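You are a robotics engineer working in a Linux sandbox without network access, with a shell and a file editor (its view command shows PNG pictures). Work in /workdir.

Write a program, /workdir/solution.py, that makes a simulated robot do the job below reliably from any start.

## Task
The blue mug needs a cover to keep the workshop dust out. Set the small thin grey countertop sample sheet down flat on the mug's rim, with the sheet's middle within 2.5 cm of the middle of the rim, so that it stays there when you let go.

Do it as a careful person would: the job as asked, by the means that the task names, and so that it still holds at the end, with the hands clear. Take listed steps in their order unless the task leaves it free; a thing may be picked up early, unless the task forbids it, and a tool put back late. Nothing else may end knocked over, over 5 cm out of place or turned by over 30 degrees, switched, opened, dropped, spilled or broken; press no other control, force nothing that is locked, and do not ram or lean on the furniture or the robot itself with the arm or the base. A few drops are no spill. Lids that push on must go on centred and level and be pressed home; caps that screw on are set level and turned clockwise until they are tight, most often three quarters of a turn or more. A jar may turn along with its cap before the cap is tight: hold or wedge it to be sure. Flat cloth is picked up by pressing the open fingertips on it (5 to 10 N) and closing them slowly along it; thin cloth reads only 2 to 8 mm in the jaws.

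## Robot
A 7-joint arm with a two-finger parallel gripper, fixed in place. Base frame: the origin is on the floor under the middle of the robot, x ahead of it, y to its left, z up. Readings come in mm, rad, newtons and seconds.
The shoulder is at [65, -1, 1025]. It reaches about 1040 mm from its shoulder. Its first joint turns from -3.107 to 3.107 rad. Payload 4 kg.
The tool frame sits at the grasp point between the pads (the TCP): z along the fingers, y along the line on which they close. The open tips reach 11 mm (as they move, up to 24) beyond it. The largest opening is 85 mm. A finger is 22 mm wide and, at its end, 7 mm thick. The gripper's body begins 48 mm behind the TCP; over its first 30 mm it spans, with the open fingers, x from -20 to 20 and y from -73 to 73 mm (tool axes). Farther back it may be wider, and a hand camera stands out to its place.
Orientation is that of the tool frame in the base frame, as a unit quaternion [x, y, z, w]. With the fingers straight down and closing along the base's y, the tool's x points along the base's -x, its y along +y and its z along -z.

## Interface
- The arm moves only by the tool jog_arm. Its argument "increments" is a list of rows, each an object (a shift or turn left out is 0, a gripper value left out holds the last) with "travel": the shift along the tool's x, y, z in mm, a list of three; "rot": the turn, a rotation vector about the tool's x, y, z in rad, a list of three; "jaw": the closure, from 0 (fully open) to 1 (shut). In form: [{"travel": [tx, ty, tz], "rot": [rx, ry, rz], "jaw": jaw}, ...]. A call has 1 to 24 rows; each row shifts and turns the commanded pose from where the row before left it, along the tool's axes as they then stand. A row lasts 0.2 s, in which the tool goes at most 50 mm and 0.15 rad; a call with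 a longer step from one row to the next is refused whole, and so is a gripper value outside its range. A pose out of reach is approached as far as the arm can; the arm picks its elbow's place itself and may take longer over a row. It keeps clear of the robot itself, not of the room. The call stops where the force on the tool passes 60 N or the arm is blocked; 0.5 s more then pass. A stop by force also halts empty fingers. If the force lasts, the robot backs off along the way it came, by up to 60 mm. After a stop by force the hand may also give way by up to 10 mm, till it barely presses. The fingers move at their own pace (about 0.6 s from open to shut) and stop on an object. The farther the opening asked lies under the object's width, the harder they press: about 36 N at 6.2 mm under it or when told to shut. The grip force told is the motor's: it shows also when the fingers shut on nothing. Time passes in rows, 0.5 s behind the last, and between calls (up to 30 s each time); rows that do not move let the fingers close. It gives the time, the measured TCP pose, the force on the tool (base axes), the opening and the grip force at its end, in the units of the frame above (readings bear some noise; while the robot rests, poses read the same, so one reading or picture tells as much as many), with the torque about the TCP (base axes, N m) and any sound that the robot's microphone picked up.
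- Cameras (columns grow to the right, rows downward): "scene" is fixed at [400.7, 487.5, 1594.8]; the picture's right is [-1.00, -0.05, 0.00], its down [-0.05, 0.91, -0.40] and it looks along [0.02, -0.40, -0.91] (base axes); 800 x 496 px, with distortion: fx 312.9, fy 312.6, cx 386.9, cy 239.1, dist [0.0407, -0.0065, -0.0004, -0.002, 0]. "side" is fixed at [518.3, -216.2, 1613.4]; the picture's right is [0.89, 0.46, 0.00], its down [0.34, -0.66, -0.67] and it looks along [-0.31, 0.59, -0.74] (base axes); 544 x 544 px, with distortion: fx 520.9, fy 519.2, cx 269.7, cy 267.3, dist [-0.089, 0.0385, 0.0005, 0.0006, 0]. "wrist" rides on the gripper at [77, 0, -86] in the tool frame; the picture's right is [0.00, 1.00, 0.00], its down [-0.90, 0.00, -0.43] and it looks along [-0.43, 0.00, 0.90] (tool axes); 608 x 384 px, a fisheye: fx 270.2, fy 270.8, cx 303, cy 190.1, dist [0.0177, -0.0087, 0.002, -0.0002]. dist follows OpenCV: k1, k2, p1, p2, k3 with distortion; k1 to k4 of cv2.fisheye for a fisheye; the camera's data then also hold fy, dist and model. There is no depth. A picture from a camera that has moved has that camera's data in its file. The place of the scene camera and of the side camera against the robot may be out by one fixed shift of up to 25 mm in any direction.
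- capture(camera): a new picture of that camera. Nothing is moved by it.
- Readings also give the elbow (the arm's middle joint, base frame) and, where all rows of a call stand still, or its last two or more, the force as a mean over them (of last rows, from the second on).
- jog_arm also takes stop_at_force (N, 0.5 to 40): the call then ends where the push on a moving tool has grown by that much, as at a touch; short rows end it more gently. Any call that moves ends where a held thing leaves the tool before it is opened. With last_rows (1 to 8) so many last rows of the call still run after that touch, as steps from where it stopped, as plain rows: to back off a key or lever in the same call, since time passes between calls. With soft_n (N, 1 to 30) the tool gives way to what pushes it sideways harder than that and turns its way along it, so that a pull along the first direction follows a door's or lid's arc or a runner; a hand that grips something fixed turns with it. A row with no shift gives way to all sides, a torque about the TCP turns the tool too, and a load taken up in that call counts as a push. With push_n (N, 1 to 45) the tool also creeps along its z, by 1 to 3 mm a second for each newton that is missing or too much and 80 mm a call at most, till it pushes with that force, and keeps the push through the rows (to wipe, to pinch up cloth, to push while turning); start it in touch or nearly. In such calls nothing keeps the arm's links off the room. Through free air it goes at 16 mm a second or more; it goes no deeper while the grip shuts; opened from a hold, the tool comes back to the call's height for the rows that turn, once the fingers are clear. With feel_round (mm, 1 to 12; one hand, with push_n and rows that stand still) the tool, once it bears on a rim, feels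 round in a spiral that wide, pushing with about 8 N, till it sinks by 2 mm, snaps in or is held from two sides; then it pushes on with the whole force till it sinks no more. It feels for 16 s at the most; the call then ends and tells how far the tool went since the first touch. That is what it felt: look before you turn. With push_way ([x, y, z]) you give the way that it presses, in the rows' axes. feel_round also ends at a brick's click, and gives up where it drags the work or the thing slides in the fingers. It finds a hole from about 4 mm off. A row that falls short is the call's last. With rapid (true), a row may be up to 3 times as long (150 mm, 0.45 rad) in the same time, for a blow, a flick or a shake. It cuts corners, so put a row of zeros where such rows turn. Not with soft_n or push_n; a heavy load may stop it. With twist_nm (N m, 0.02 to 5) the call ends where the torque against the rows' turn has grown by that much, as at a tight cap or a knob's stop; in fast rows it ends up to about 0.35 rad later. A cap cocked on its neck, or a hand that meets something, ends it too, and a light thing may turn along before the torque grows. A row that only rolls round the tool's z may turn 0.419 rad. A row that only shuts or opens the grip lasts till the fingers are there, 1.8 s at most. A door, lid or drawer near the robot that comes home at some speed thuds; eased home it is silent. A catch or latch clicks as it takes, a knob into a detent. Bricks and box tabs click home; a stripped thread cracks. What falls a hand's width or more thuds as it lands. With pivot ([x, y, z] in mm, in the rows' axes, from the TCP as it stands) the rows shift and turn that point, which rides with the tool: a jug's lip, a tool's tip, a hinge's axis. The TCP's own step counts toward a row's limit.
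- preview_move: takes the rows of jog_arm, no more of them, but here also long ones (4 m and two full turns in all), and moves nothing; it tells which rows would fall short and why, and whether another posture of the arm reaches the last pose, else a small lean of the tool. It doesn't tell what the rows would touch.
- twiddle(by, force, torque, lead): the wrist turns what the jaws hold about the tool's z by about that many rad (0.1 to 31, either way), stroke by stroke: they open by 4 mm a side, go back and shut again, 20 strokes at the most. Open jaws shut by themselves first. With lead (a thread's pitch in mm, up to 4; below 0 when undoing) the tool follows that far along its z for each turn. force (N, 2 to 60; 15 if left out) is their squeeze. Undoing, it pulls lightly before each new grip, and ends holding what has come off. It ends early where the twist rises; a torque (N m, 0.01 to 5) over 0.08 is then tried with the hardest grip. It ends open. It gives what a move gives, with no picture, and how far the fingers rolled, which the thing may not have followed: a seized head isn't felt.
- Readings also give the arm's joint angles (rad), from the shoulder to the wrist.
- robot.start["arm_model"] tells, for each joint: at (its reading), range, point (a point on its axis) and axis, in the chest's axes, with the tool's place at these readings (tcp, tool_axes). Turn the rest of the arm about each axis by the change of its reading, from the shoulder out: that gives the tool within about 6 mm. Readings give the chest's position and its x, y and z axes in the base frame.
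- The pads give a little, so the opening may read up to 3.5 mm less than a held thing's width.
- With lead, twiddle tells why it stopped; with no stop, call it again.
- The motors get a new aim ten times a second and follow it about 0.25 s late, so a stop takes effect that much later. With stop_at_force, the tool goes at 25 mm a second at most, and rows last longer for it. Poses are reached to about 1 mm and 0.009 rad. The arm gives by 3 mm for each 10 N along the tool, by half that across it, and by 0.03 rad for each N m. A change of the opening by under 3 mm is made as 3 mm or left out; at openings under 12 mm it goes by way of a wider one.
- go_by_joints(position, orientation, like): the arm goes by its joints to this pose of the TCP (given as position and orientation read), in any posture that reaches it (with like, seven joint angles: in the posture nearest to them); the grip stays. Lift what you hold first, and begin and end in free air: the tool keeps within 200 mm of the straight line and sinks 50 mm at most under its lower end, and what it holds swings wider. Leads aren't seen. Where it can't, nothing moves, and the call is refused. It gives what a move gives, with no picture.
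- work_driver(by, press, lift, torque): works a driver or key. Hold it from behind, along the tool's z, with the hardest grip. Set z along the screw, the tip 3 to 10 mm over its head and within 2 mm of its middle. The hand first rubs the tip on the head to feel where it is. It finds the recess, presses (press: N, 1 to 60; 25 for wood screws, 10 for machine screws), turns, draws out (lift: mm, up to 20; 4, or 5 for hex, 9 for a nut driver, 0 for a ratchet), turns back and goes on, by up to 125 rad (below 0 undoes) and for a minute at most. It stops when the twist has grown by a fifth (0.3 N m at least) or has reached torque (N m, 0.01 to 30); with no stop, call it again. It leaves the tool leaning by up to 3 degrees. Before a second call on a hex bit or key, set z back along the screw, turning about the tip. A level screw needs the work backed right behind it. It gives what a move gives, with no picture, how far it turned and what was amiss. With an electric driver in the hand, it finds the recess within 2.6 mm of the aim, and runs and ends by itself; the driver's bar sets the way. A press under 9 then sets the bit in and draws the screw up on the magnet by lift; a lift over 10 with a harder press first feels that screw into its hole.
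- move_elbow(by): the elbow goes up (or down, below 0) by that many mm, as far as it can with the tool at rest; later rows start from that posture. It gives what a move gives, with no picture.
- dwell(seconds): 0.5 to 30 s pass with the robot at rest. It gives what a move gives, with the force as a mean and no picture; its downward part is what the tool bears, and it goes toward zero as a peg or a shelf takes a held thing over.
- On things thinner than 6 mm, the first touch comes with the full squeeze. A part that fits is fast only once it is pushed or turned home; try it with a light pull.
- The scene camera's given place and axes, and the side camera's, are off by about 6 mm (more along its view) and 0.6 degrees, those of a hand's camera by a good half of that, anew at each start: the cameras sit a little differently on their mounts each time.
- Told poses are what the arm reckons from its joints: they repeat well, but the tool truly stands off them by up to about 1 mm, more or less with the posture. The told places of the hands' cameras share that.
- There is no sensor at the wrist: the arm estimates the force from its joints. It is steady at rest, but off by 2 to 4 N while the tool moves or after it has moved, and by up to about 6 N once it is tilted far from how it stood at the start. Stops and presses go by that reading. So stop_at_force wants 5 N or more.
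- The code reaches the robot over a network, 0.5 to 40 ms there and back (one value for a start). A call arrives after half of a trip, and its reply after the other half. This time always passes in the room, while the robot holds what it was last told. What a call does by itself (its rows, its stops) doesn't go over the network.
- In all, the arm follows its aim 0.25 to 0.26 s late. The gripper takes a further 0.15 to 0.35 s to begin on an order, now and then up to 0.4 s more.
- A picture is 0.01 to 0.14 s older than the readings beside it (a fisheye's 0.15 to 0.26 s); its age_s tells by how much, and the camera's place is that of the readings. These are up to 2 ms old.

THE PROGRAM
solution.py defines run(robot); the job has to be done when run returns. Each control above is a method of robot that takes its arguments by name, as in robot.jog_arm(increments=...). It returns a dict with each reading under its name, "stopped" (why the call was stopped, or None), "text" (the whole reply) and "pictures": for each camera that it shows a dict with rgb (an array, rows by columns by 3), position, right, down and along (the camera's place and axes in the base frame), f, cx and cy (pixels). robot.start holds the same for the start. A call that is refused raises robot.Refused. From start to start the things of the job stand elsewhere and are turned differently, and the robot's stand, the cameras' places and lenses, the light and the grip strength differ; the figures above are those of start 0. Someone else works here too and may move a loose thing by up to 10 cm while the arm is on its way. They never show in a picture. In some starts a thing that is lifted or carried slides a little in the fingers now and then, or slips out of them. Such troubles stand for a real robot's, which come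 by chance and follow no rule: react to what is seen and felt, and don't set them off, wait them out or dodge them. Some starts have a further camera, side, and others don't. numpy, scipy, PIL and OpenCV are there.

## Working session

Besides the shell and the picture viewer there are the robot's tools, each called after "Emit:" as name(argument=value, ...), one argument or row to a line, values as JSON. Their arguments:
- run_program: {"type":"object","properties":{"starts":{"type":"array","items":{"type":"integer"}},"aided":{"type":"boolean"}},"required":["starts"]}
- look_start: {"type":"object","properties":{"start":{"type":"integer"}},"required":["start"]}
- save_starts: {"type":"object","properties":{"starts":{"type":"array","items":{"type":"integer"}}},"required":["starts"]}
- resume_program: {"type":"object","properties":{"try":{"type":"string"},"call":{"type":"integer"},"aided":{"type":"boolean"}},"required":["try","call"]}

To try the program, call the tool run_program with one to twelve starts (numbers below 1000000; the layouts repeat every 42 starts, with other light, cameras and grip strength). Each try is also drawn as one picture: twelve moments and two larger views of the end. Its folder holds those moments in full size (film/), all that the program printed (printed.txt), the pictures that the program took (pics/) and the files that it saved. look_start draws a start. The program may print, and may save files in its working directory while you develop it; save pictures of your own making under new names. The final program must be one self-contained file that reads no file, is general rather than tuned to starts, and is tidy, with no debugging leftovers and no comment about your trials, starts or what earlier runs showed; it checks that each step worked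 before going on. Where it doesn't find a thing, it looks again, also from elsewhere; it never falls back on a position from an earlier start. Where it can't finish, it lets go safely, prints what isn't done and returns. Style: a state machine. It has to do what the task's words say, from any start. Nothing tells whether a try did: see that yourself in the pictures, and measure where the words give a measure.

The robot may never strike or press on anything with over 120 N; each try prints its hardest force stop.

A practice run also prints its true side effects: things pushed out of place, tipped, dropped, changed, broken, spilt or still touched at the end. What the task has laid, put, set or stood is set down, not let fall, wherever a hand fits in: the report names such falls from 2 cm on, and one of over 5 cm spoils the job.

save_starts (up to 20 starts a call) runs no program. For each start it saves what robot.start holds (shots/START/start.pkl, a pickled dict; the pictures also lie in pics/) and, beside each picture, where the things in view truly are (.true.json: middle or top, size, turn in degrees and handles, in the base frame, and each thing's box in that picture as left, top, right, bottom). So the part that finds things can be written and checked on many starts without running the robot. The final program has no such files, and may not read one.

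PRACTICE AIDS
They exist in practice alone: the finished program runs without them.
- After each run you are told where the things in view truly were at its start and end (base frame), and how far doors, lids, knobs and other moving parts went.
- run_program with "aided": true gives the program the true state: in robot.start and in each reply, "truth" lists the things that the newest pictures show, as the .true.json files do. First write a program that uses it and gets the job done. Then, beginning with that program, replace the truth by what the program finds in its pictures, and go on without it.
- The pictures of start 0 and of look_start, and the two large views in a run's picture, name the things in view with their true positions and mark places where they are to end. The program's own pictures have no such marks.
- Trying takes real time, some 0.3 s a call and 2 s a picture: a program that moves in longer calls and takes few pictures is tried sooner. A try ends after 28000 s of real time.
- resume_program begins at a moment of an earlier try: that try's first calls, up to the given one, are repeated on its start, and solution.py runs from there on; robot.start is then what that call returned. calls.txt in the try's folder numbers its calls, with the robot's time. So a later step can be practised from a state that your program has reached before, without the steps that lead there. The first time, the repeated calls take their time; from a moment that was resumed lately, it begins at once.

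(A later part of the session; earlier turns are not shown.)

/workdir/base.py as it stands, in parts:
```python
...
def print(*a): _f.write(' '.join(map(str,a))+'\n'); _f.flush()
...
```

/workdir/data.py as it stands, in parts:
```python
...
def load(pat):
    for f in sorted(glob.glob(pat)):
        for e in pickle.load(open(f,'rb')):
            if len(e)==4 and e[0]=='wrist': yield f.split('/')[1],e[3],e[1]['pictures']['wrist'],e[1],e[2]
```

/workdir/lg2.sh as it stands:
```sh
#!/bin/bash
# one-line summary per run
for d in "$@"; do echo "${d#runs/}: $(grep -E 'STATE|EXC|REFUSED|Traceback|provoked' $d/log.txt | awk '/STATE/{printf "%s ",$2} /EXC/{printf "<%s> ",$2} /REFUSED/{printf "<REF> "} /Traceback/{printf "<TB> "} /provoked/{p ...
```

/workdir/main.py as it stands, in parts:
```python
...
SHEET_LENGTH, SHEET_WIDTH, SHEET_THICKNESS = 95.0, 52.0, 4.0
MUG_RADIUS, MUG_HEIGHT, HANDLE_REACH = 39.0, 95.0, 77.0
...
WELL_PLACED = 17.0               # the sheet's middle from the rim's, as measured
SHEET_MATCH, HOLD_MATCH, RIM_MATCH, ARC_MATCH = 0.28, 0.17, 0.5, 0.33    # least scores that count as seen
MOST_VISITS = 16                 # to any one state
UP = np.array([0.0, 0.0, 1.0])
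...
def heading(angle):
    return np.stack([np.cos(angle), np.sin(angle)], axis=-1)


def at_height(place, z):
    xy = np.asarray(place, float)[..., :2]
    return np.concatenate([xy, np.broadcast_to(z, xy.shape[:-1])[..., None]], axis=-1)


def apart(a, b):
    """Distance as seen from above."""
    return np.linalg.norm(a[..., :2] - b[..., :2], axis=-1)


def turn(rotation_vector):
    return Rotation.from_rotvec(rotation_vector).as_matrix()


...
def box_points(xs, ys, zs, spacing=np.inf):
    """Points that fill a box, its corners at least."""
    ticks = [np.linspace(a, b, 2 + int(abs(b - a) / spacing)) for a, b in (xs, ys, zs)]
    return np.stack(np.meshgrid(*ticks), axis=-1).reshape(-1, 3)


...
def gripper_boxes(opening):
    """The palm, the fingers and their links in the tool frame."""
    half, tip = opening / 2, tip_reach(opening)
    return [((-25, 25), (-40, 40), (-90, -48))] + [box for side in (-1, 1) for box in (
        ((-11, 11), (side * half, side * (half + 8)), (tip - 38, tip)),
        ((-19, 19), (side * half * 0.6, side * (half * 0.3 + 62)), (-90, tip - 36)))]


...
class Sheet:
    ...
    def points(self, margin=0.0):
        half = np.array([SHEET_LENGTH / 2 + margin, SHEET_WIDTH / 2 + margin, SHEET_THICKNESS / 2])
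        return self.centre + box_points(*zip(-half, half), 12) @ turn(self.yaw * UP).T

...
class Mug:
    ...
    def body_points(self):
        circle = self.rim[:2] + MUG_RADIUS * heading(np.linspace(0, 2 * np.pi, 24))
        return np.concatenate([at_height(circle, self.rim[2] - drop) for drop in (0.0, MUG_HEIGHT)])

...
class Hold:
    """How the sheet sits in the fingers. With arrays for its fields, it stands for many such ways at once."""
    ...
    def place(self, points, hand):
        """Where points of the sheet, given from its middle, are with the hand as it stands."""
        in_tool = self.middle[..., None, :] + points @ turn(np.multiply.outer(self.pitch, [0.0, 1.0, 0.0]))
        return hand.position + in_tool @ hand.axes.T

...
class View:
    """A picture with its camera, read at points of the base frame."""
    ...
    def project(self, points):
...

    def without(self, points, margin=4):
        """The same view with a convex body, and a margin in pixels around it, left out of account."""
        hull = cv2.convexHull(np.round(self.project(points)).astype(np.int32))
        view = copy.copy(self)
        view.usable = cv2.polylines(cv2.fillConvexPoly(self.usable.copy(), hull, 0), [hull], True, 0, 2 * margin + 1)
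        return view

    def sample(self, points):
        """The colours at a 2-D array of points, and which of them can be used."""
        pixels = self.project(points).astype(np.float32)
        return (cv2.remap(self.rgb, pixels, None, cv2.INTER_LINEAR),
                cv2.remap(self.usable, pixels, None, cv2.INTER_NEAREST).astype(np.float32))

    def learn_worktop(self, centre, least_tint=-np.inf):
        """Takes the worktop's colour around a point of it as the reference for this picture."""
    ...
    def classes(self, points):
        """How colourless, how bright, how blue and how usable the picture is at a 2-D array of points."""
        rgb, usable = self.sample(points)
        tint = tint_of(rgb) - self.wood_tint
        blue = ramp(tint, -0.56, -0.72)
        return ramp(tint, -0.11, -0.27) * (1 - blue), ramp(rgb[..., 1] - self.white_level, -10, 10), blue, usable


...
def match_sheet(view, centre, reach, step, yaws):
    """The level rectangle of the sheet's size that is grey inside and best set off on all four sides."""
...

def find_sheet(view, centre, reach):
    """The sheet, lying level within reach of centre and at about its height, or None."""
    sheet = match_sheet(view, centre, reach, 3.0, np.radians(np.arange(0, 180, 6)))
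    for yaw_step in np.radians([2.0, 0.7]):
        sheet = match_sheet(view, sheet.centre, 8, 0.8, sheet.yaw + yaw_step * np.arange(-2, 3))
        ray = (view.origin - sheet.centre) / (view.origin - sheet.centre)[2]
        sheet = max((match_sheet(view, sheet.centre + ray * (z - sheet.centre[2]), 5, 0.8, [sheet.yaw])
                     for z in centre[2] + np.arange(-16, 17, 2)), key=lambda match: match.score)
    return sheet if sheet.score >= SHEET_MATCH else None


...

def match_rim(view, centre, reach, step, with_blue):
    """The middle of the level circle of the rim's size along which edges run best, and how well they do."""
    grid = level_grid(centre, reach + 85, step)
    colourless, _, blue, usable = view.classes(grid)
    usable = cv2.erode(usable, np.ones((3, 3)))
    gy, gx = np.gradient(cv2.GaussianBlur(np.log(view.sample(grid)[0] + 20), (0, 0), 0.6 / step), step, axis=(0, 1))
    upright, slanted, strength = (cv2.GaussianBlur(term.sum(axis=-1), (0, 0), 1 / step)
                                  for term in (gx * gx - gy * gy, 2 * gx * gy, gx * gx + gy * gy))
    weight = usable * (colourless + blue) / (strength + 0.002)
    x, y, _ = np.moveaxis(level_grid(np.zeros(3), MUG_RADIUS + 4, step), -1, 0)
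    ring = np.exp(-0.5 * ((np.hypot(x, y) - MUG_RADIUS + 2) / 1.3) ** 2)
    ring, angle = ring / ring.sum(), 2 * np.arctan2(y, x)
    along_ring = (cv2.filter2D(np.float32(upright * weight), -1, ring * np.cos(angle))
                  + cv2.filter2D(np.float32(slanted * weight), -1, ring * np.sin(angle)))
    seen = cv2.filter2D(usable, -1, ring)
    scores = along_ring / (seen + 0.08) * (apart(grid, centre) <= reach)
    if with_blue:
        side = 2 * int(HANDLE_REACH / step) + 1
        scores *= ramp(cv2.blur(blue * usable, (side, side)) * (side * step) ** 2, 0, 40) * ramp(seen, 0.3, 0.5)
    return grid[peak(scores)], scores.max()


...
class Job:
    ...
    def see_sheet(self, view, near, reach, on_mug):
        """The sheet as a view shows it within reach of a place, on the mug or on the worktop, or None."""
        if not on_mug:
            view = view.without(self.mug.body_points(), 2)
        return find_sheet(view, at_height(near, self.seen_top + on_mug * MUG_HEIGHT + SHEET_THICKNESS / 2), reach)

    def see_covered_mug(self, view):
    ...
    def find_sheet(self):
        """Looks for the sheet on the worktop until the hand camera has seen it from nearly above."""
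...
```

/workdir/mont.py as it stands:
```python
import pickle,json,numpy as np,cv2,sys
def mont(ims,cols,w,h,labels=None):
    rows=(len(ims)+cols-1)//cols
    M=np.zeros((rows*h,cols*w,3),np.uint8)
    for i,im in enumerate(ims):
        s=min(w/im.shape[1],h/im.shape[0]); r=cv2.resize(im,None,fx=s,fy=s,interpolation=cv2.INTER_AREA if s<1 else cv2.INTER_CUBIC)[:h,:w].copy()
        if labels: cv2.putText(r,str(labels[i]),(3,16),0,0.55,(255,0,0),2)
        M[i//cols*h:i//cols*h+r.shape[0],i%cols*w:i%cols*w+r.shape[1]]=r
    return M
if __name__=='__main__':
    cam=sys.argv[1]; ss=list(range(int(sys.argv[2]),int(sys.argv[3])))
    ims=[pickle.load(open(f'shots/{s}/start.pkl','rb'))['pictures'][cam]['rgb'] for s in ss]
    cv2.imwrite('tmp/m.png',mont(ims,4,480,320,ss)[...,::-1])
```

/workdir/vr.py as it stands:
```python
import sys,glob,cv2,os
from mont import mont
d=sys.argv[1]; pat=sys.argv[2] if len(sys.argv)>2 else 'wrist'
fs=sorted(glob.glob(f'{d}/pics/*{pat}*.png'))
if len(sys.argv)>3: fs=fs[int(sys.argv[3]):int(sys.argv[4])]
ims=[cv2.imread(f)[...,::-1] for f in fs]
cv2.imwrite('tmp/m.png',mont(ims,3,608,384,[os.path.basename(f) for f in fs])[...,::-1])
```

View /workdir/tmp/m.png

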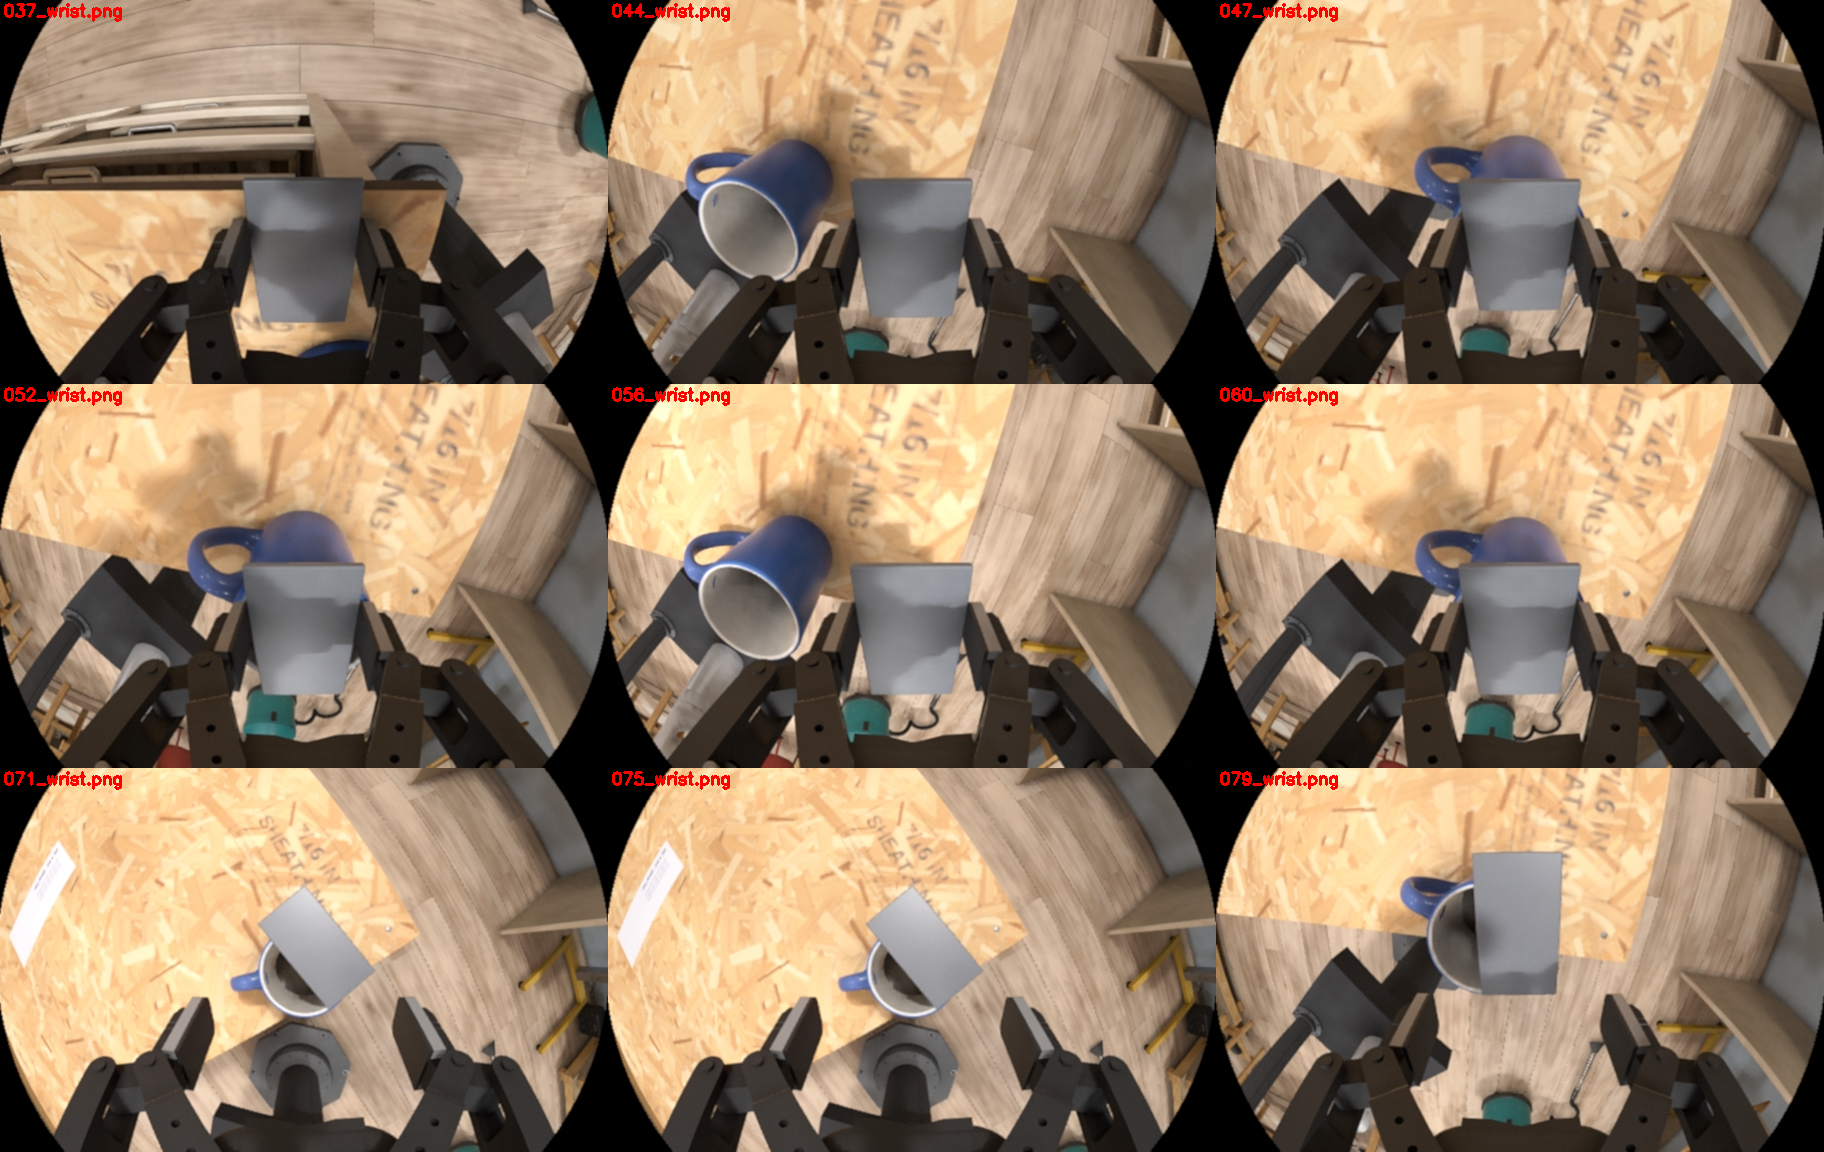

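Emit:
run_program(
  starts=[112,113,114,115,116,117,118,119,120,121,122,123],
)

```text
start 112: the program ran to its end; ended at 76 s after 58 calls; force stops 0; side effects: none; picture: runs/021_start112/film.png
truly, at the start (base frame, mm): countertop sample middle [479.0, 47.0, 891.0], turned -45.0 degrees; mug middle [554.0, 291.0, 936.0], turned -12.0 degrees; cut list middle [467.0, 577.0, 889.0], its own corners [[343.0, 589.0, 889.0], [546.0, 481.0, 889.0], [591.0, 565.0, 889.0], [387.0, 673.0, 889.0]], 100% lying open
truly, at the end (base frame, mm): countertop sample middle [538.0, 292.0, 986.0], turned -2.0 degrees; mug middle [554.0, 291.0, 936.0], turned -12.0 degrees; cut list middle [467.0, 577.0, 889.0], its own corners [[343.0, 589.0, 889.0], [546.0, 481.0, 889.0], [591.0, 565.0, 889.0], [387.0, 673.0, 889.0]], 100% lying open; island near top drawer middle [578.0, 412.0, 738.0], slid to 0.0 (shut 0.0, open 420.0)
truly, parts that move: island near top drawer slides from 0 (shut) to 420 (open) mm: 0 at the start, 0 to 0 on the way, 0 at the end

start 113: the program ran to its end; ended at 81 s after 57 calls; force stops 0; side effects: none; picture: runs/021_start113/film.png
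truly, at the start (base frame, mm): countertop sample middle [625.0, 112.0, 891.0], turned -45.0 degrees; mug middle [555.0, 276.0, 936.0], turned -22.0 degrees
truly, at the end (base frame, mm): countertop sample middle [538.0, 282.0, 986.0], turned -166.0 degrees; mug middle [555.0, 276.0, 936.0], turned -22.0 degrees; cut list middle [537.0, 577.0, 889.0], its own corners [[413.0, 589.0, 889.0], [616.0, 481.0, 889.0], [661.0, 565.0, 889.0], [458.0, 673.0, 889.0]], 100% lying open; island near top drawer middle [649.0, 412.0, 738.0], slid to 0.0 (shut 0.0, open 420.0)
truly, parts that move: island near top drawer slides from 0 (shut) to 420 (open) mm: 0 at the start, 0 to 0 on the way, 0 at the end

start 114: the program ran to its end; ended at 146 s after 100 calls; force stops 0; side effects: none; picture: runs/021_start114/film.png
truly, at the start (base frame, mm): countertop sample middle [371.0, 381.0, 891.0], turned -45.0 degrees; mug middle [294.0, 559.0, 936.0], turned 29.0 degrees
truly, at the end (base frame, mm): countertop sample middle [280.0, 548.0, 986.0], turned -150.0 degrees; mug middle [294.0, 559.0, 936.0], turned 29.0 degrees; cut list middle [502.0, 683.0, 889.0], its own corners [[378.0, 695.0, 889.0], [581.0, 587.0, 889.0], [626.0, 671.0, 889.0], [423.0, 779.0, 889.0]], 100% lying open

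start 115: the program ran to its end; ended at 68 s after 48 calls; force stops 0; side effects: none; picture: runs/021_start115/film.png
truly, at the start (base frame, mm): countertop sample middle [405.0, 200.0, 891.0], turned -45.0 degrees; mug middle [281.0, 390.0, 936.0], turned -69.0 degrees
truly, at the end (base frame, mm): countertop sample middle [277.0, 406.0, 986.0], turned 31.0 degrees; mug middle [281.0, 390.0, 936.0], turned -69.0 degrees; cut list middle [502.0, 613.0, 889.0], its own corners [[378.0, 625.0, 889.0], [581.0, 517.0, 889.0], [626.0, 601.0, 889.0], [423.0, 708.0, 889.0]], 100% lying open

start 116: the program ran to its end; ended at 158 s after 106 calls; force stops 0; side effects: none; picture: runs/021_start116/film.png
truly, at the start (base frame, mm): countertop sample middle [556.0, -3.0, 891.0], turned -45.0 degrees; mug middle [182.0, 502.0, 936.0], turned 54.0 degrees
truly, at the end (base frame, mm): countertop sample middle [174.0, 486.0, 986.0], turned 39.0 degrees; mug middle [182.0, 502.0, 936.0], turned 54.0 degrees; cut list middle [466.0, 577.0, 889.0], its own corners [[343.0, 589.0, 889.0], [546.0, 481.0, 889.0], [590.0, 565.0, 889.0], [387.0, 673.0, 889.0]], 100% lying open

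start 117: the program ran to its end; ended at 64 s after 46 calls; force stops 0; side effects: none; picture: runs/021_start117/film.png
truly, at the start (base frame, mm): countertop sample middle [500.0, 190.0, 891.0], turned -45.0 degrees; mug middle [704.0, 132.0, 936.0], turned 2.0 degrees
truly, at the end (base frame, mm): countertop sample middle [686.0, 132.0, 986.0], turned 73.0 degrees; mug middle [704.0, 132.0, 936.0], turned 2.0 degrees

start 118: the program ran to its end; ended at 63 s after 48 calls; force stops 0; side effects: none; picture: runs/021_start118/film.png
truly, at the start (base frame, mm): countertop sample middle [487.0, 332.0, 891.0], turned -45.0 degrees; mug middle [378.0, 476.0, 936.0], turned 167.0 degrees
truly, at the end (base frame, mm): countertop sample middle [397.0, 472.0, 986.0], turned 32.0 degrees; mug middle [379.0, 476.0, 936.0], turned 168.0 degrees; cut list middle [502.0, 612.0, 889.0], its own corners [[378.0, 624.0, 889.0], [581.0, 516.0, 889.0], [626.0, 600.0, 889.0], [423.0, 708.0, 889.0]], 100% lying open

start 119: the program ran to its end; ended at 81 s after 58 calls; force stops 0; side effects: none; picture: runs/021_start119/film.png
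truly, at the start (base frame, mm): countertop sample middle [373.0, 223.0, 891.0], turned -45.0 degrees; mug middle [264.0, 552.0, 936.0], turned 157.0 degrees; cut list middle [537.0, 577.0, 889.0], its own corners [[414.0, 589.0, 889.0], [617.0, 481.0, 889.0], [661.0, 565.0, 889.0], [458.0, 673.0, 889.0]], 100% lying open
truly, at the end (base frame, mm): countertop sample middle [282.0, 544.0, 986.0], turned -163.0 degrees; mug middle [264.0, 552.0, 936.0], turned 157.0 degrees; cut list middle [537.0, 577.0, 889.0], its own corners [[414.0, 589.0, 889.0], [617.0, 481.0, 889.0], [661.0, 565.0, 889.0], [458.0, 673.0, 889.0]], 100% lying open

start 120: the program ran to its end; ended at 133 s after 98 calls; force stops 0; side effects: none; picture: runs/021_start120/film.png
truly, at the start (base frame, mm): countertop sample middle [377.0, 310.0, 891.0], turned -45.0 degrees; mug middle [186.0, 404.0, 936.0], turned -13.0 degrees; cut list middle [431.0, 613.0, 889.0], its own corners [[307.0, 625.0, 889.0], [510.0, 517.0, 889.0], [555.0, 601.0, 889.0], [352.0, 708.0, 889.0]], 100% lying open
truly, at the end (base frame, mm): countertop sample middle [172.0, 408.0, 986.0], turned 59.0 degrees; mug middle [186.0, 404.0, 936.0], turned -13.0 degrees

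start 121: the program ran to its end; ended at 61 s after 46 calls; force stops 0; side effects: none; picture: runs/021_start121/film.png
truly, at the start (base frame, mm): countertop sample middle [412.0, 226.0, 891.0], turned -45.0 degrees; mug middle [238.0, 543.0, 936.0], turned 70.0 degrees
truly, at the end (base frame, mm): countertop sample middle [232.0, 526.0, 986.0], turned 31.0 degrees; mug middle [238.0, 543.0, 936.0], turned 70.0 degrees; cut list middle [502.0, 612.0, 889.0], its own corners [[378.0, 624.0, 889.0], [581.0, 516.0, 889.0], [626.0, 600.0, 889.0], [423.0, 708.0, 889.0]], 100% lying open

start 122: the program ran to its end; ended at 77 s after 48 calls; force stops 0; side effects: none; picture: runs/021_start122/film.png
truly, at the start (base frame, mm): countertop sample middle [538.0, 4.0, 891.0], turned -45.0 degrees; mug middle [218.0, 544.0, 936.0], turned -94.0 degrees
truly, at the end (base frame, mm): countertop sample middle [222.0, 561.0, 986.0], turned 30.0 degrees; mug middle [218.0, 544.0, 936.0], turned -94.0 degrees; cut list middle [502.0, 542.0, 889.0], its own corners [[378.0, 554.0, 889.0], [581.0, 446.0, 889.0], [626.0, 530.0, 889.0], [423.0, 638.0, 889.0]], 100% lying open

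start 123: the program ran to its end; ended at 62 s after 48 calls; force stops 0; side effects: none; picture: runs/021_start123/film.png
truly, at the start (base frame, mm): countertop sample middle [146.0, 385.0, 891.0], turned -45.0 degrees; mug middle [396.0, 391.0, 936.0], turned 40.0 degrees
truly, at the end (base frame, mm): countertop sample middle [381.0, 382.0, 986.0], turned -91.0 degrees; mug middle [396.0, 391.0, 936.0], turned 40.0 degrees; cut list middle [467.0, 577.0, 889.0], its own corners [[343.0, 589.0, 889.0], [546.0, 481.0, 889.0], [591.0, 565.0, 889.0], [387.0, 673.0, 889.0]], 100% lying open
```

```bash
cd /workdir && ./lg2.sh runs/021_*; grep -h "The sheet lies" runs/021_*/log.txt | awk '{printf "%s ",$7}'
```

```text
021_start112: F A A G C S K  | 0m 
021_start113: F A A G C S K  | 0m 
021_start114: F A G C <Slipped> R F A G <Slipped> R F A G C S K  | 0m 
021_start115: F A G C S K  | 0m 
021_start116: F A G <Slipped> R F A G C <Slipped> R F A G C S K  | 0m 
021_start117: F A G C S K  | 0m 
021_start118: F A G C S K  | 0m 
021_start119: F A A G C S K  | 0m 
021_start120: F A A G C S K F <REF> <REF> R  | 0m Not done: , because the sheet was not found lying flat. 
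021_start121: F A G C S K  | 0m 
021_start122: F A G C S K  | 0m 
021_start123: F A G C S K  | 0m 
3 1 3 2 2 0 1 2 1 2 1 
```

```bash
cd /workdir && grep -n "STATE check" runs/021_start120/log.txt; awk '/STATE set_down/{f=1} f' runs/021_start120/log.txt | cut -c1-200 | head -50; python3 vr.py runs/021_start120 wrist 11 17
```

```text
75:STATE check
STATE set_down
   #43 jog_arm 5  t 64.3 p [166.3, 398.7, 1021.5] F [-0.2, 0.6, -0.1] w 52.1 gf 17.5 j [1.13, 0.27, -0.23, 1.64, 0.07, 1.22, -0.33] 
   #45 capture wrist
     hold ([11.2, -1.7, 20.2], 0.0) score> 0.4
     rim [169.0, 409.5, 982.0] score 0.56 (False,)
   #46 jog_arm 1  t 66.2 p [166.9, 398.2, 1013.6] F [1.0, -0.5, 1.6] w 52.1 gf 17.5 j [1.17, 0.29, -0.18, 1.63, 0.06, 1.23, -0.32] 
   #47 jog_arm 11 {'stop_at_force': 5.0} t 68.7 p [166.4, 398.4, 1004.8] F [1.5, 0.0, 3.1] w 52.1 gf 17.4 j [1.17, 0.3, -0.18, 1.65, 0.06, 1.2, -0.32] STOP stopped in row 10: the force on the tool cha
   #49 capture wrist
     hold ([10.5, -1.7, 20.2], 0.0) score> 0.5
     rim [168.1, 409.8, 982.0] score 0.64 (False,)
   #50 jog_arm 1  t 71.0 p [166.3, 398.5, 1004.7] F [1.1, 0.2, 2.5] w 64.3 gf 0.0 j [1.17, 0.3, -0.18, 1.65, 0.06, 1.2, -0.32] 
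   #51 jog_arm 3  t 72.2 p [166.3, 398.1, 1016.9] F [0.5, 1.5, 0.4] w 64.3 gf 0.1 j [1.17, 0.28, -0.19, 1.62, 0.06, 1.24, -0.32] 
   est top 887.0 888.7 mug [170.5, 408.6, 982.0] n 15 sheet [307.8, 329.4, 889.0] 135 grip 315 0 10
STATE check
   #52 jog_arm 2  t 73.1 p [166.4, 397.9, 1058.7] F [0.8, 1.7, 0.2] w 64.3 gf 0.0 j [1.16, 0.26, -0.19, 1.52, 0.05, 1.36, -0.32] 
   #53 jog_arm 1  t 74.2 p [166.5, 398.0, 1058.6] F [0.8, 1.8, 0.2] w 85.2 gf 0.2 j [1.16, 0.26, -0.19, 1.52, 0.05, 1.36, -0.32] 
   #55 capture wrist
     sheet [172.3, 409.2, 998.0] 60.6 score 0.19 reach 60 
   est top 887.0 888.7 mug [170.5, 408.6, 982.0] n 15 sheet [307.8, 329.4, 889.0] 135 grip 315 0 10
STATE find_mug
   #56 capture scene
   #57 capture side
   #58 jog_arm 6  t 77.3 p [167.6, 396.4, 1104.3] F [-0.1, 1.4, 0.7] w 85.2 gf 0.0 j [1.09, -0.06, -0.19, 1.82, -0.03, 0.95, 0.04] 
   #60 capture wrist
     sheet [170.6, 408.9, 988.0] 58.6 score 0.20 reach 60 
     rim [133.5, 331.8, 982.0] score 0.52 (True,)
   est top 887.0 888.7 mug [133.5, 331.8, 982.0] n 50 sheet [307.8, 329.4, 889.0] 135 grip 315 0 10
STATE find_sheet
     sheet [191.5, 408.1, 905.0] 70.6 score 0.14 reach 750 
     sheet [206.3, 376.5, 879.0] 43.3 score 0.13 reach 750 
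     sheet [36.1, 417.9, 905.0] 120.6 score 0.19 reach 750 
   #61 jog_arm 5  t 82.0 p [306.7, 327.0, 1103.4] F [-0.8, 1.7, 0.4] w 85.2 gf 0.1 j [0.89, -0.07, -0.02, 1.84, -0.02, 0.94, 0.03] 
   #63 capture wrist
     rim [171.0, 409.2, 982.0] score 0.44 (True,)
     sheet [102.9, 431.6, 897.0] 144.0 score 0.20 reach 400 
   #64 jog_arm 6  t 85.9 p [159.9, 448.6, 1102.6] F [1.1, 1.7, 1.1] w 85.2 gf 0.1 j [1.09, 0.06, -0.27, 1.71, 0.02, 0.94, -0.01] 
   #66 capture wrist
     rim [167.4, 409.2, 982.0] score 0.46 (True,)
     sheet [185.5, 419.5, 891.0] 150.0 score 0.22 reach 400 
   #67 jog_arm 6  t 89.1 p [202.6, 643.4, 1104.2] F [-1.1, 0.3, 1.2] w 85.2 gf 0.1 j [1.25, 0.55, -0.19, 1.03, 0.13, 1.14, -0.07] 
   #69 capture wrist
     rim [-171.0, 27.3, 982.0] score 0.00 (True,)
     sheet [154.3, 941.6, 903.0] 150.0 score 0.12 reach 400 
   #70 jog_arm 10  t 94.8 p [-68.7, 442.4, 1104.9] F [0.7, 0.2, 1.3] w 85.2 gf 0.1 j [1.07, 0.1, -0.86, 1.69, 0.12, 0.94, -0.1] 
   #71 jog_arm 1  t 95.5 p [-67.4, 442.1, 1103.3] F [1.0, 0.6, 1.3] w 85.2 gf 0.0 j [1.06, 0.1, -0.86, 1.7, 0.12, 0.94, -0.1] 
   #73 capture wrist
     rim [-171.0, 27.3, 982.0] score 0.00 (True,)
     sheet [-38.4, 347.4, 905.0] 49.3 score 0.16 reach 400 
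   go_by_joints REFUSED it found no way there; nothing moved
   #75 jog_arm 6  t 99.4 p [-124.5, 632.7, 1104.3] F [0.4, 0.5, 1.2] w 85.2 gf 0.0 j [1.51, 0.63, -0.72, 1.02, 0.51, 1.19, -0.27] 
```

View /workdir/tmp/m.png

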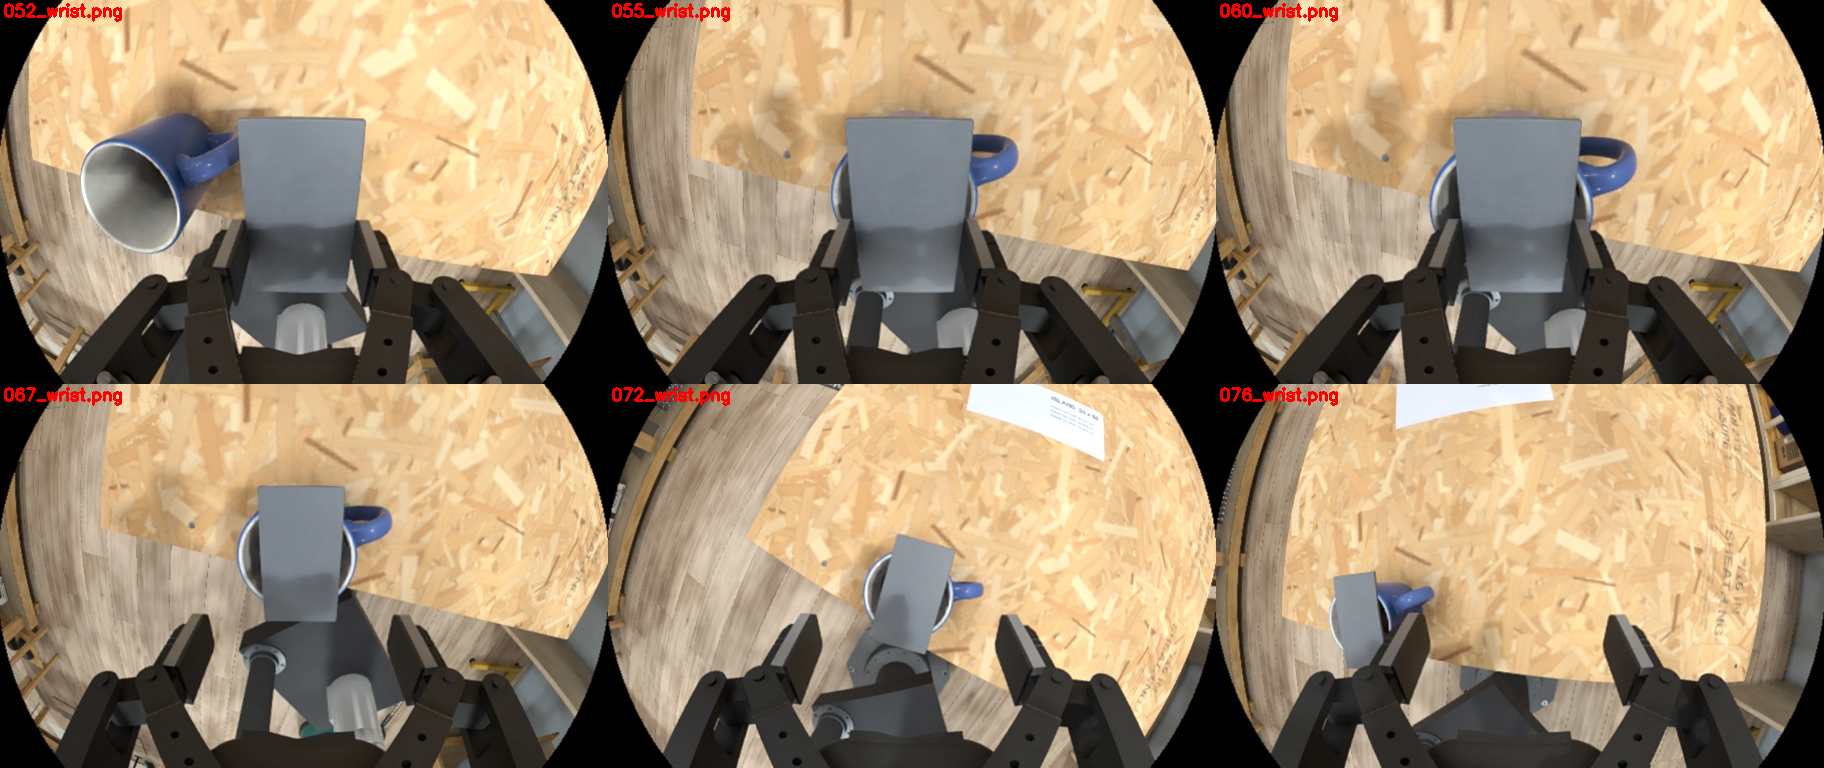

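```bash
cd /workdir && cat > onmug_data.py <<'E'
# dataset of wrist views with known mug (and sheet on it or not)
import pickle,glob,numpy as np,re
import main as M
def mk(rep,last):
    v=M.View(rep['pictures']['wrist']); pos=np.array(last['position']);ax=M.Rotation.from_quat(last['orientation']).as_matrix()
    for box in M.gripper_boxes(last['width']): v=v.without(pos+M.box_points(*box,20)@ax.T)
    return v
def items():
    for d in sorted(glob.glob('runs/01[3-9]_*')):
        try: L=pickle.load(open(d+'/log.pkl','rb'))
        except Exception: continue
        for i,(cam,rep,last,st) in enumerate(L):
            if cam!='wrist' or (last['gripper_force']>3 and last['width']>49): continue
            T={t['name'][:3]:t for t in rep.get('truth') or []}
            if 'mug' not in T: continue
            m=T['mug']; rim=M.at_height(np.array(m['centre'][:2])-19*M.heading(np.radians(m['yaw'])),m['centre'][2]+47.5)
            s=T.get('cou'); on=bool(s and s['centre'][2]>950)
            yield d,i,st,rep,last,rim,(s if on else None)
    d='runs/021_start120'; L=pickle.load(open(d+'/log.pkl','rb')); seen=False
    for i,(cam,rep,last,st) in enumerate(L):
        seen|=st=='check'
        if seen and cam=='wrist': yield d,i,st,rep,last,np.array([167.5,408.3,983.5]),dict(centre=[172,408,986],yaw=59)
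E
cat > onmug_ev.py <<'E'
import sys,pickle,numpy as np
import main as M
from onmug_data import *
M.SHEET_MATCH=-9
def outline(view,place):
    outline = M.at_height([(x, side) for x in np.linspace(-0.9, 0.9, 12) for side in (-1, 1)] + [(end, y) for y in np.linspace(-0.8, 0.8, 6) for end in (-1, 1)], 0.0)
    inner, outer = (place(outline * [M.SHEET_LENGTH / 2, M.SHEET_WIDTH / 2, 0] + out * np.trunc(outline)) for out in (-0.8, 0.8))
    (inside, ui), (outside, uo) = view.sample(inner), view.sample(outer)
    contrast, usable = np.sum(np.log((inside + 20) / (outside + 20)) ** 2, axis=-1), ui * uo
    return np.sum(usable * view.classes(inner)[0] * contrast / (contrast + 0.1), axis=1) / (usable.sum(axis=1) + 2)
def refine(view,s,z0):
    sh=M.box_points((-4,4),(-4,4),(0,0),1)[::2]
    best=(-1,None)
    ray=(view.origin-s.centre)/(view.origin-s.centre)[2]
    for z in z0+np.arange(-8,13,4):
      for yaw in s.yaw+np.radians(np.arange(-3,4,1.5)):
        c=s.centre+ray*(z-s.centre[2])+sh
        sc=outline(view,lambda p:c[:,None]+p@M.turn(yaw*M.UP).T)
        if sc.max()>best[0]: best=(sc.max(),M.Sheet(c[sc.argmax()],yaw))
    return best
out=[];neg=0
for k,(d,i,st,rep,last,rim,s) in enumerate(items()):
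    if k%2!=int(sys.argv[1]): continue
    if s is None and (st not in('find_mug','find_sheet') or k%6>1): continue
    v=mk(rep,last); v.learn_worktop(M.at_height(v.origin,rim[2]-95))
    f=M.find_sheet(v,rim+2*M.UP,60)
    e,g=refine(v,f,rim[2]+2)
    err=lambda f:(M.apart(f.centre,np.array(s['centre'],float)) if s else np.nan)
    ro,so=M.match_rim(v,M.match_rim(v,rim,15,1.5,True)[0],5,.6,True)
    out.append((d[5:],i,st,s is not None,round(float(M.apart(v.origin,rim))),round(f.score,2),round(float(e),2),round(float(err(f)),1),round(float(err(g)),1),round(float(so),2)))
pickle.dump(out,open(f'tmp/onmug{sys.argv[1]}.pkl','wb'))
E
(OMP_NUM_THREADS=1 timeout 560 python3 onmug_ev.py 0 & OMP_NUM_THREADS=1 timeout 560 python3 onmug_ev.py 1; wait); python3 - <<'E'
import pickle,numpy as np
o=sum([pickle.load(open(f'/workdir/tmp/onmug{i}.pkl','rb')) for i in (0,1)],[])
P=[r for r in o if r[3] and r[4]<150];N=[r for r in o if not r[3]]
q=lambda a:np.nanpercentile(a,[0,2,10,50,90,98,100]).round(2)
print(len(P),len(N))
for n,S in(('pos',P),('neg',N)):
    for j,m in((5,'class'),(6,'edge'),(7,'errc'),(8,'erre'),(9,'openrim')):
        if n=='neg' and j in(7,8): continue
        print(n,m,q([r[j] for r in S]))
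print('near neg openrim',q([r[9] for r in N if r[4]<250]))
for r in o:
    if '120' in r[0] and r[4]<330: print(r)
for r in sorted(N,key=lambda r:-r[6])[:5]: print(r)
for r in sorted(P,key=lambda r:r[6])[:5]: print(r)
E
```

```text
103 152
pos class [0.19 0.21 0.29 0.44 0.54 0.63 0.65]
pos edge [0.28 0.38 0.42 0.54 0.64 0.66 0.67]
pos errc [ 0.5   0.8   1.32  3.3   6.2   9.08 38.7 ]
pos erre [ 0.2   0.71  1.42  3.    5.08  8.76 42.2 ]
pos openrim [0.   0.07 0.34 0.42 0.47 0.48 0.51]
neg class [0.   0.   0.02 0.1  0.17 0.2  0.25]
neg edge [0.   0.   0.   0.15 0.23 0.29 0.36]
neg openrim [0.   0.   0.   0.8  0.84 0.85 0.86]
near neg openrim [0.   0.   0.32 0.81 0.84 0.85 0.86]
('021_start120', 18, 'find_mug', True, 22, 0.2, 0.46, 2.0, 1.1, 0.39)
('021_start120', 20, 'find_sheet', True, 73, 0.29, 0.52, 4.6, 2.3, 0.47)
('021_start120', 22, 'find_sheet', True, 253, 0.07, 0.2, 44.5, 14.3, 0.0)
('021_start120', 24, 'find_sheet', True, 220, 0.11, 0.27, 3.7, 3.0, 0.0)
('021_start120', 15, 'check', True, 68, 0.19, 0.66, 1.1, 1.4, 0.43)
('021_start120', 19, 'find_sheet', True, 168, 0.21, 0.4, 5.4, 1.9, 0.44)
('021_start120', 21, 'find_sheet', True, 272, 0.0, 0.0, 620.4, 598.9, 0.0)
('015_start18', 5, 'find_sheet', False, 178, 0.14, 0.36, nan, nan, 0.3)
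('019_start74', 39, 'find_sheet', False, 473, 0.04, 0.35, nan, nan, 0.0)
('018_start49', 4, 'find_mug', False, 70, 0.17, 0.31, nan, nan, 0.82)
('014_start9', 5, 'find_sheet', False, 293, 0.09, 0.29, nan, nan, 0.03)
('018_start51', 13, 'find_sheet', False, 273, 0.08, 0.28, nan, nan, 0.05)
('017_start41', 17, 'grip', True, 61, 0.22, 0.28, 38.7, 42.2, 0.33)
('018_start41', 16, 'approach', True, 62, 0.24, 0.31, 36.5, 38.9, 0.38)
('017_start37', 13, 'find_mug', True, 20, 0.6, 0.38, 6.2, 4.6, 0.44)
('018_start44', 15, 'check', True, 14, 0.45, 0.38, 4.3, 4.8, 0.42)
('017_start37', 14, 'check', True, 20, 0.59, 0.38, 6.2, 4.6, 0.44)
```

```bash
cd /workdir && python3 - <<'E'
import glob,re,numpy as np,collections
rows=[]
for d in sorted(glob.glob('runs/01[3-9]_*')+glob.glob('runs/02*_*')):
    st='';L=open(d+'/log.txt').read().split('\n');prev=None
    for k,l in enumerate(L):
        if l.startswith('STATE'): st=l.split()[1]
        m=re.match(r'\s+rim \[(.*?)\] score (\S+) \(True',l)
        if m:
            c=np.array([float(x) for x in m[1].split(',')]);s=float(m[2])
            rows.append((d[5:],st,s,c,prev))
            if s>.7: prev=c
by=collections.defaultdict(list)
for r in rows: by[r[1]].append(r[2])
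for k,v in by.items(): print(k,np.histogram(v,[-1,.3,.4,.45,.5,.55,.6,.65,.7,.75,1])[0])
for r in rows:
    if .5<=r[2]<.68: print(r[0],r[1],r[2],None if r[4] is None else round(float(np.linalg.norm((r[3]-r[4])[:2]))),end=' | ')
E
```

```text
find_mug [ 17   0   0   1   1   0   0   0   5 169]
find_sheet [96  4  3  1  0  0  2  3  6 89]
approach [289  12   4   1   1   2   0   0   0  37]
carry [ 75   3   1   0   0   0   0   1   3 114]
drag [13  1  0  0  0  0  0  0  0 11]
014_start6 carry 0.65 0 | 015_start19 approach 0.53 2 | 017_start46 approach 0.58 3 | 018_start41 find_sheet 0.63 3 | 020_start103 approach 0.57 3 | 021_start120 find_mug 0.52 85 | 021_start121 find_sheet 0.61 9 | 
```

```bash
cd /workdir && python3 - <<'E'
s=open('main.py').read()
def rep(a,b):
    global s
    assert s.count(a)==1,(a,s.count(a))
    s=s.replace(a,b)
a=s.index('def find_sheet(view'); b=s.index('def match_rim(')
s=s[:a]+'''def fit_sheet(view, centre, reach):
    """The best match for a level sheet within reach of centre and at about its height."""
    sheet = match_sheet(view, centre, reach, 3.0, np.radians(np.arange(0, 180, 6)))
    for yaw_step in np.radians([2.0, 0.7]):
        sheet = match_sheet(view, sheet.centre, 8, 0.8, sheet.yaw + yaw_step * np.arange(-2, 3))
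        ray = view.ray_from(sheet.centre)
        sheet = max((match_sheet(view, sheet.centre + ray * (z - sheet.centre[2]), 5, 0.8, [sheet.yaw])
                     for z in centre[2] + np.arange(-16, 17, 2)), key=lambda match: match.score)
    return sheet


def outline_scores(view, place):
    """How well the sheet's outline runs along the edges of something grey, for each way in which place puts it."""
    outline = at_height([(x, side) for x in np.linspace(-0.9, 0.9, 12) for side in (-1, 1)]
                        + [(end, y) for y in np.linspace(-0.8, 0.8, 6) for end in (-1, 1)], 0.0)
    inner, outer = (place(outline * [SHEET_LENGTH / 2, SHEET_WIDTH / 2, 0] + out * np.trunc(outline))
                    for out in (-0.8, 0.8))
    (inside, usable_inside), (outside, usable_outside) = view.sample(inner), view.sample(outer)
    contrast, usable = np.sum(np.log((inside + 20) / (outside + 20)) ** 2, axis=-1), usable_inside * usable_outside
    return np.sum(usable * view.classes(inner)[0] * contrast / (contrast + 0.1), axis=1) / (usable.sum(axis=1) + 2)


def find_sheet(view, centre, reach):
    """The sheet on the worktop within reach of centre, or None."""
    sheet = fit_sheet(view, centre, reach)
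    return sheet if sheet.score >= SHEET_MATCH else None


def find_cover(view, centre, reach):
    """The sheet on the mug within reach of centre, or None. Much is grey behind it, so its outline counts too."""
    rough = fit_sheet(view, centre, reach)
    shifts = box_points((-4, 4), (-4, 4), centre[2] - rough.centre[2] + np.array([-10, 10]), 1.0)
    middles = rough.centre + shifts @ np.array([[1.0, 0.0, 0.0], [0.0, 1.0, 0.0], view.ray_from(rough.centre)])

    def best_at(yaw):
        scores = outline_scores(view, lambda points: middles[:, None] + points @ turn(yaw * UP).T)
        return Sheet(middles[np.argmax(scores)], yaw, (rough.score + scores.max()) / 2)

    sheet = max(map(best_at, rough.yaw + np.radians(np.arange(-3, 4))), key=lambda match: match.score)
    return sheet if sheet.score >= SHEET_MATCH else None


def find_hold(view, hand, holds):
    """That one of many holds in which the view shows the sheet's outline best, or None."""
    scores = outline_scores(view, lambda points: holds.place(points, hand))
    best = np.argmax(scores)
    return Hold(holds.middle[best], holds.pitch[best]) if scores[best] >= HOLD_MATCH else None


'''+s[b:]
rep('''    def without(self, points, margin=4):''','''    def ray_from(self, point):
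        """The step from a point toward the camera that rises by 1 mm."""
        return (self.origin - point) / (self.origin - point)[2]

    def without(self, points, margin=4):''')
rep('''        if not on_mug:
            view = view.without(self.mug.body_points(), 2)
        return find_sheet(view, at_height(near, self.seen_top + on_mug * MUG_HEIGHT + SHEET_THICKNESS / 2), reach)
''','''        centre = at_height(near, self.seen_top + SHEET_THICKNESS / 2)
        if on_mug:
            return find_cover(view, centre + MUG_HEIGHT * UP, min(reach, 60))
        return find_sheet(view.without(self.mug.body_points(), 2), centre, reach)
''')
rep("0.28, 0.17, 0.5, 0.33","0.28, 0.17, 0.56, 0.33")
open('main.py','w').write(s)
E
cat > onmug_ev2.py <<'E'
import sys,pickle,numpy as np,time
import main as M
from onmug_data import *
M.SHEET_MATCH=-9
out=[]
for k,(d,i,st,rep,last,rim,s) in enumerate(items()):
    if k%2!=int(sys.argv[1]): continue
    if s is None and (st not in('find_mug',)): continue
    v=mk(rep,last); v.learn_worktop(M.at_height(v.origin,rim[2]-95))
    t=time.process_time(); g=M.find_cover(v,rim+5*M.UP,60); t=time.process_time()-t
    f=M.fit_sheet(v,rim+5*M.UP,60) if s else g
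    R=[]
    for x in (f,g):
        vv=v.without(x.points(),3); c=x.centre-2*M.UP
        r,sc=M.match_rim(vv,M.match_rim(vv,c,45,1.5,False)[0],5,.6,False)
        rel=np.linalg.norm(((x.centre-r)-(np.array(s['centre'],float)-rim))[:2]) if s else np.nan
        R+=[round(float(x.score),2),round(float(x.centre[2]-rim[2]-2),1),round(float(sc),2),round(float(rel),1)]
    out.append((d[5:],i,st,s is not None,round(float(M.apart(v.origin,rim))),*R,t))
pickle.dump(out,open(f'tmp/onmug{sys.argv[1]}.pkl','wb'))
E
(OMP_NUM_THREADS=1 timeout 560 python3 onmug_ev2.py 0 & OMP_NUM_THREADS=1 timeout 560 python3 onmug_ev2.py 1; wait); python3 - <<'E'
import pickle,numpy as np
o=sum([pickle.load(open(f'/workdir/tmp/onmug{i}.pkl','rb')) for i in (0,1)],[])
P=[r for r in o if r[3] and r[4]<150];N=[r for r in o if not r[3]]
q=lambda a:np.nanpercentile(a,[0,2,10,50,90,98,100]).round(2)
print(len(P),len(N))
for j,m in enumerate('class dz arc rel  both dz arc rel time'.split()): print('pos',m,q([r[5+j] for r in P]))
print('neg',q([r[9] for r in N]),q([r[11] for r in N]))
for r in sorted(N,key=lambda r:-r[9])[:4]: print(r)
for r in sorted(P,key=lambda r:r[9])[:6]: print(r)
E
```

```text
103 307
pos class [0.19 0.21 0.3  0.44 0.54 0.64 0.65]
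pos dz [-9. -3. -1.  5. 13. 13. 15.]
pos arc [0.36 0.66 0.72 0.76 0.79 0.8  0.8 ]
pos rel [ 0.2   0.5   0.6   1.8   3.28  4.29 35.5 ]
pos both [0.26 0.33 0.43 0.5  0.57 0.58 0.6 ]
pos dz [-7.  -5.1 -2.2  2.5 10.1 12.  13. ]
pos arc [0.36 0.66 0.74 0.77 0.79 0.8  0.8 ]
pos rel [ 0.3   0.5   0.9   1.6   2.68  3.78 40.  ]
pos time [0.19 0.19 0.2  0.22 0.23 0.25 0.26]
neg [0.   0.   0.09 0.13 0.19 0.22 0.32] [0.   0.   0.3  0.7  0.76 0.8  0.82]
('019_start57', 10, 'find_mug', False, 143, 0.32, -0.3, 0.37, nan, 0.32, -0.3, 0.37, nan, 0.20022069800000253)
('018_start49', 4, 'find_mug', False, 70, 0.25, 0.6, 0.68, nan, 0.25, 0.6, 0.68, nan, 0.1956820150000027)
('017_start34', 13, 'find_mug', False, 15, 0.24, 9.2, 0.45, nan, 0.24, 9.2, 0.45, nan, 0.20282444700000468)
('017_start36', 4, 'find_mug', False, 90, 0.23, 10.1, 0.72, nan, 0.23, 10.1, 0.72, nan, 0.2180725939999988)
('017_start41', 17, 'grip', True, 61, 0.22, 1.0, 0.38, 35.5, 0.26, -1.3, 0.38, 40.0, 0.22837521699999996)
('018_start41', 17, 'grip', True, 61, 0.23, 3.0, 0.36, 33.7, 0.27, 0.6, 0.36, 36.4, 0.22372005500000114)
('021_start120', 18, 'find_mug', True, 22, 0.2, 5.0, 0.73, 3.2, 0.33, -1.3, 0.77, 2.4, 0.23406076999999925)
('013_start7', 13, 'check', True, 48, 0.21, 11.0, 0.76, 2.9, 0.39, 9.2, 0.78, 1.7, 0.2302535989999992)
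('013_start12', 19, 'find_mug', True, 12, 0.41, 7.0, 0.69, 2.5, 0.4, 5.4, 0.7, 2.2, 0.24332877400000008)
('013_start12', 20, 'check', True, 12, 0.41, 7.0, 0.69, 1.9, 0.4, 5.4, 0.7, 1.6, 0.2249242370000002)
```

```bash
cd /workdir && python3 - <<'E'
import pickle,cv2,numpy as np
import main as M
from onmug_data import *
from mont import mont
M.SHEET_MATCH=-9
ims=[];names=[]
for d,i,st,rep,last,rim,s in items():
    if (d[5:],i) in (('019_start57',10),('017_start41',17),('018_start49',4)):
        v=mk(rep,last); v.learn_worktop(M.at_height(v.origin,rim[2]-95))
        g=M.find_cover(v,rim+5*M.UP,60)
        im=rep['pictures']['wrist']['rgb'].copy()
        cv2.polylines(im,[cv2.convexHull(v.project(g.points()).round().astype(np.int32))],True,(255,0,0),1)
        ims.append(im);names.append(f'{d[5:]} {g.score:.2f}'); print(d,rim,s,g,v.wood_tint,v.white_level)
cv2.imwrite('tmp/m.png',mont(ims,3,608,384,names)[...,::-1])
E
```

```text
runs/017_start41 [476.40348398 293.4356188  983.5       ] {'name': 'countertop sample', 'centre': [490.0, 271.0, 986.0], 'size': [95.0, 52.0, 4.0], 'yaw': 35.0, 'tilt': 0, 'foot_top_z': [984.0, 988.0]} Sheet(centre=array([447.16731321, 260.43989883, 984.21428571]), yaw=np.float64(2.2060961745208325), score=np.float32(0.2581036)) 0.42782676 234.41417
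runs/018_start49 [337.34814167 431.06525921 983.5       ] None Sheet(centre=array([330.84872952, 419.58283042, 986.11904762]), yaw=np.float64(1.942551457469689), score=np.float32(0.24686986)) 0.33481842 204.3855
runs/019_start57 [288.06846602 389.11291383 983.5       ] None Sheet(centre=array([297.32280195, 387.20909611, 985.16666667]), yaw=np.float64(2.071705822117269), score=np.float32(0.31724834)) 0.304152 195.12729
```

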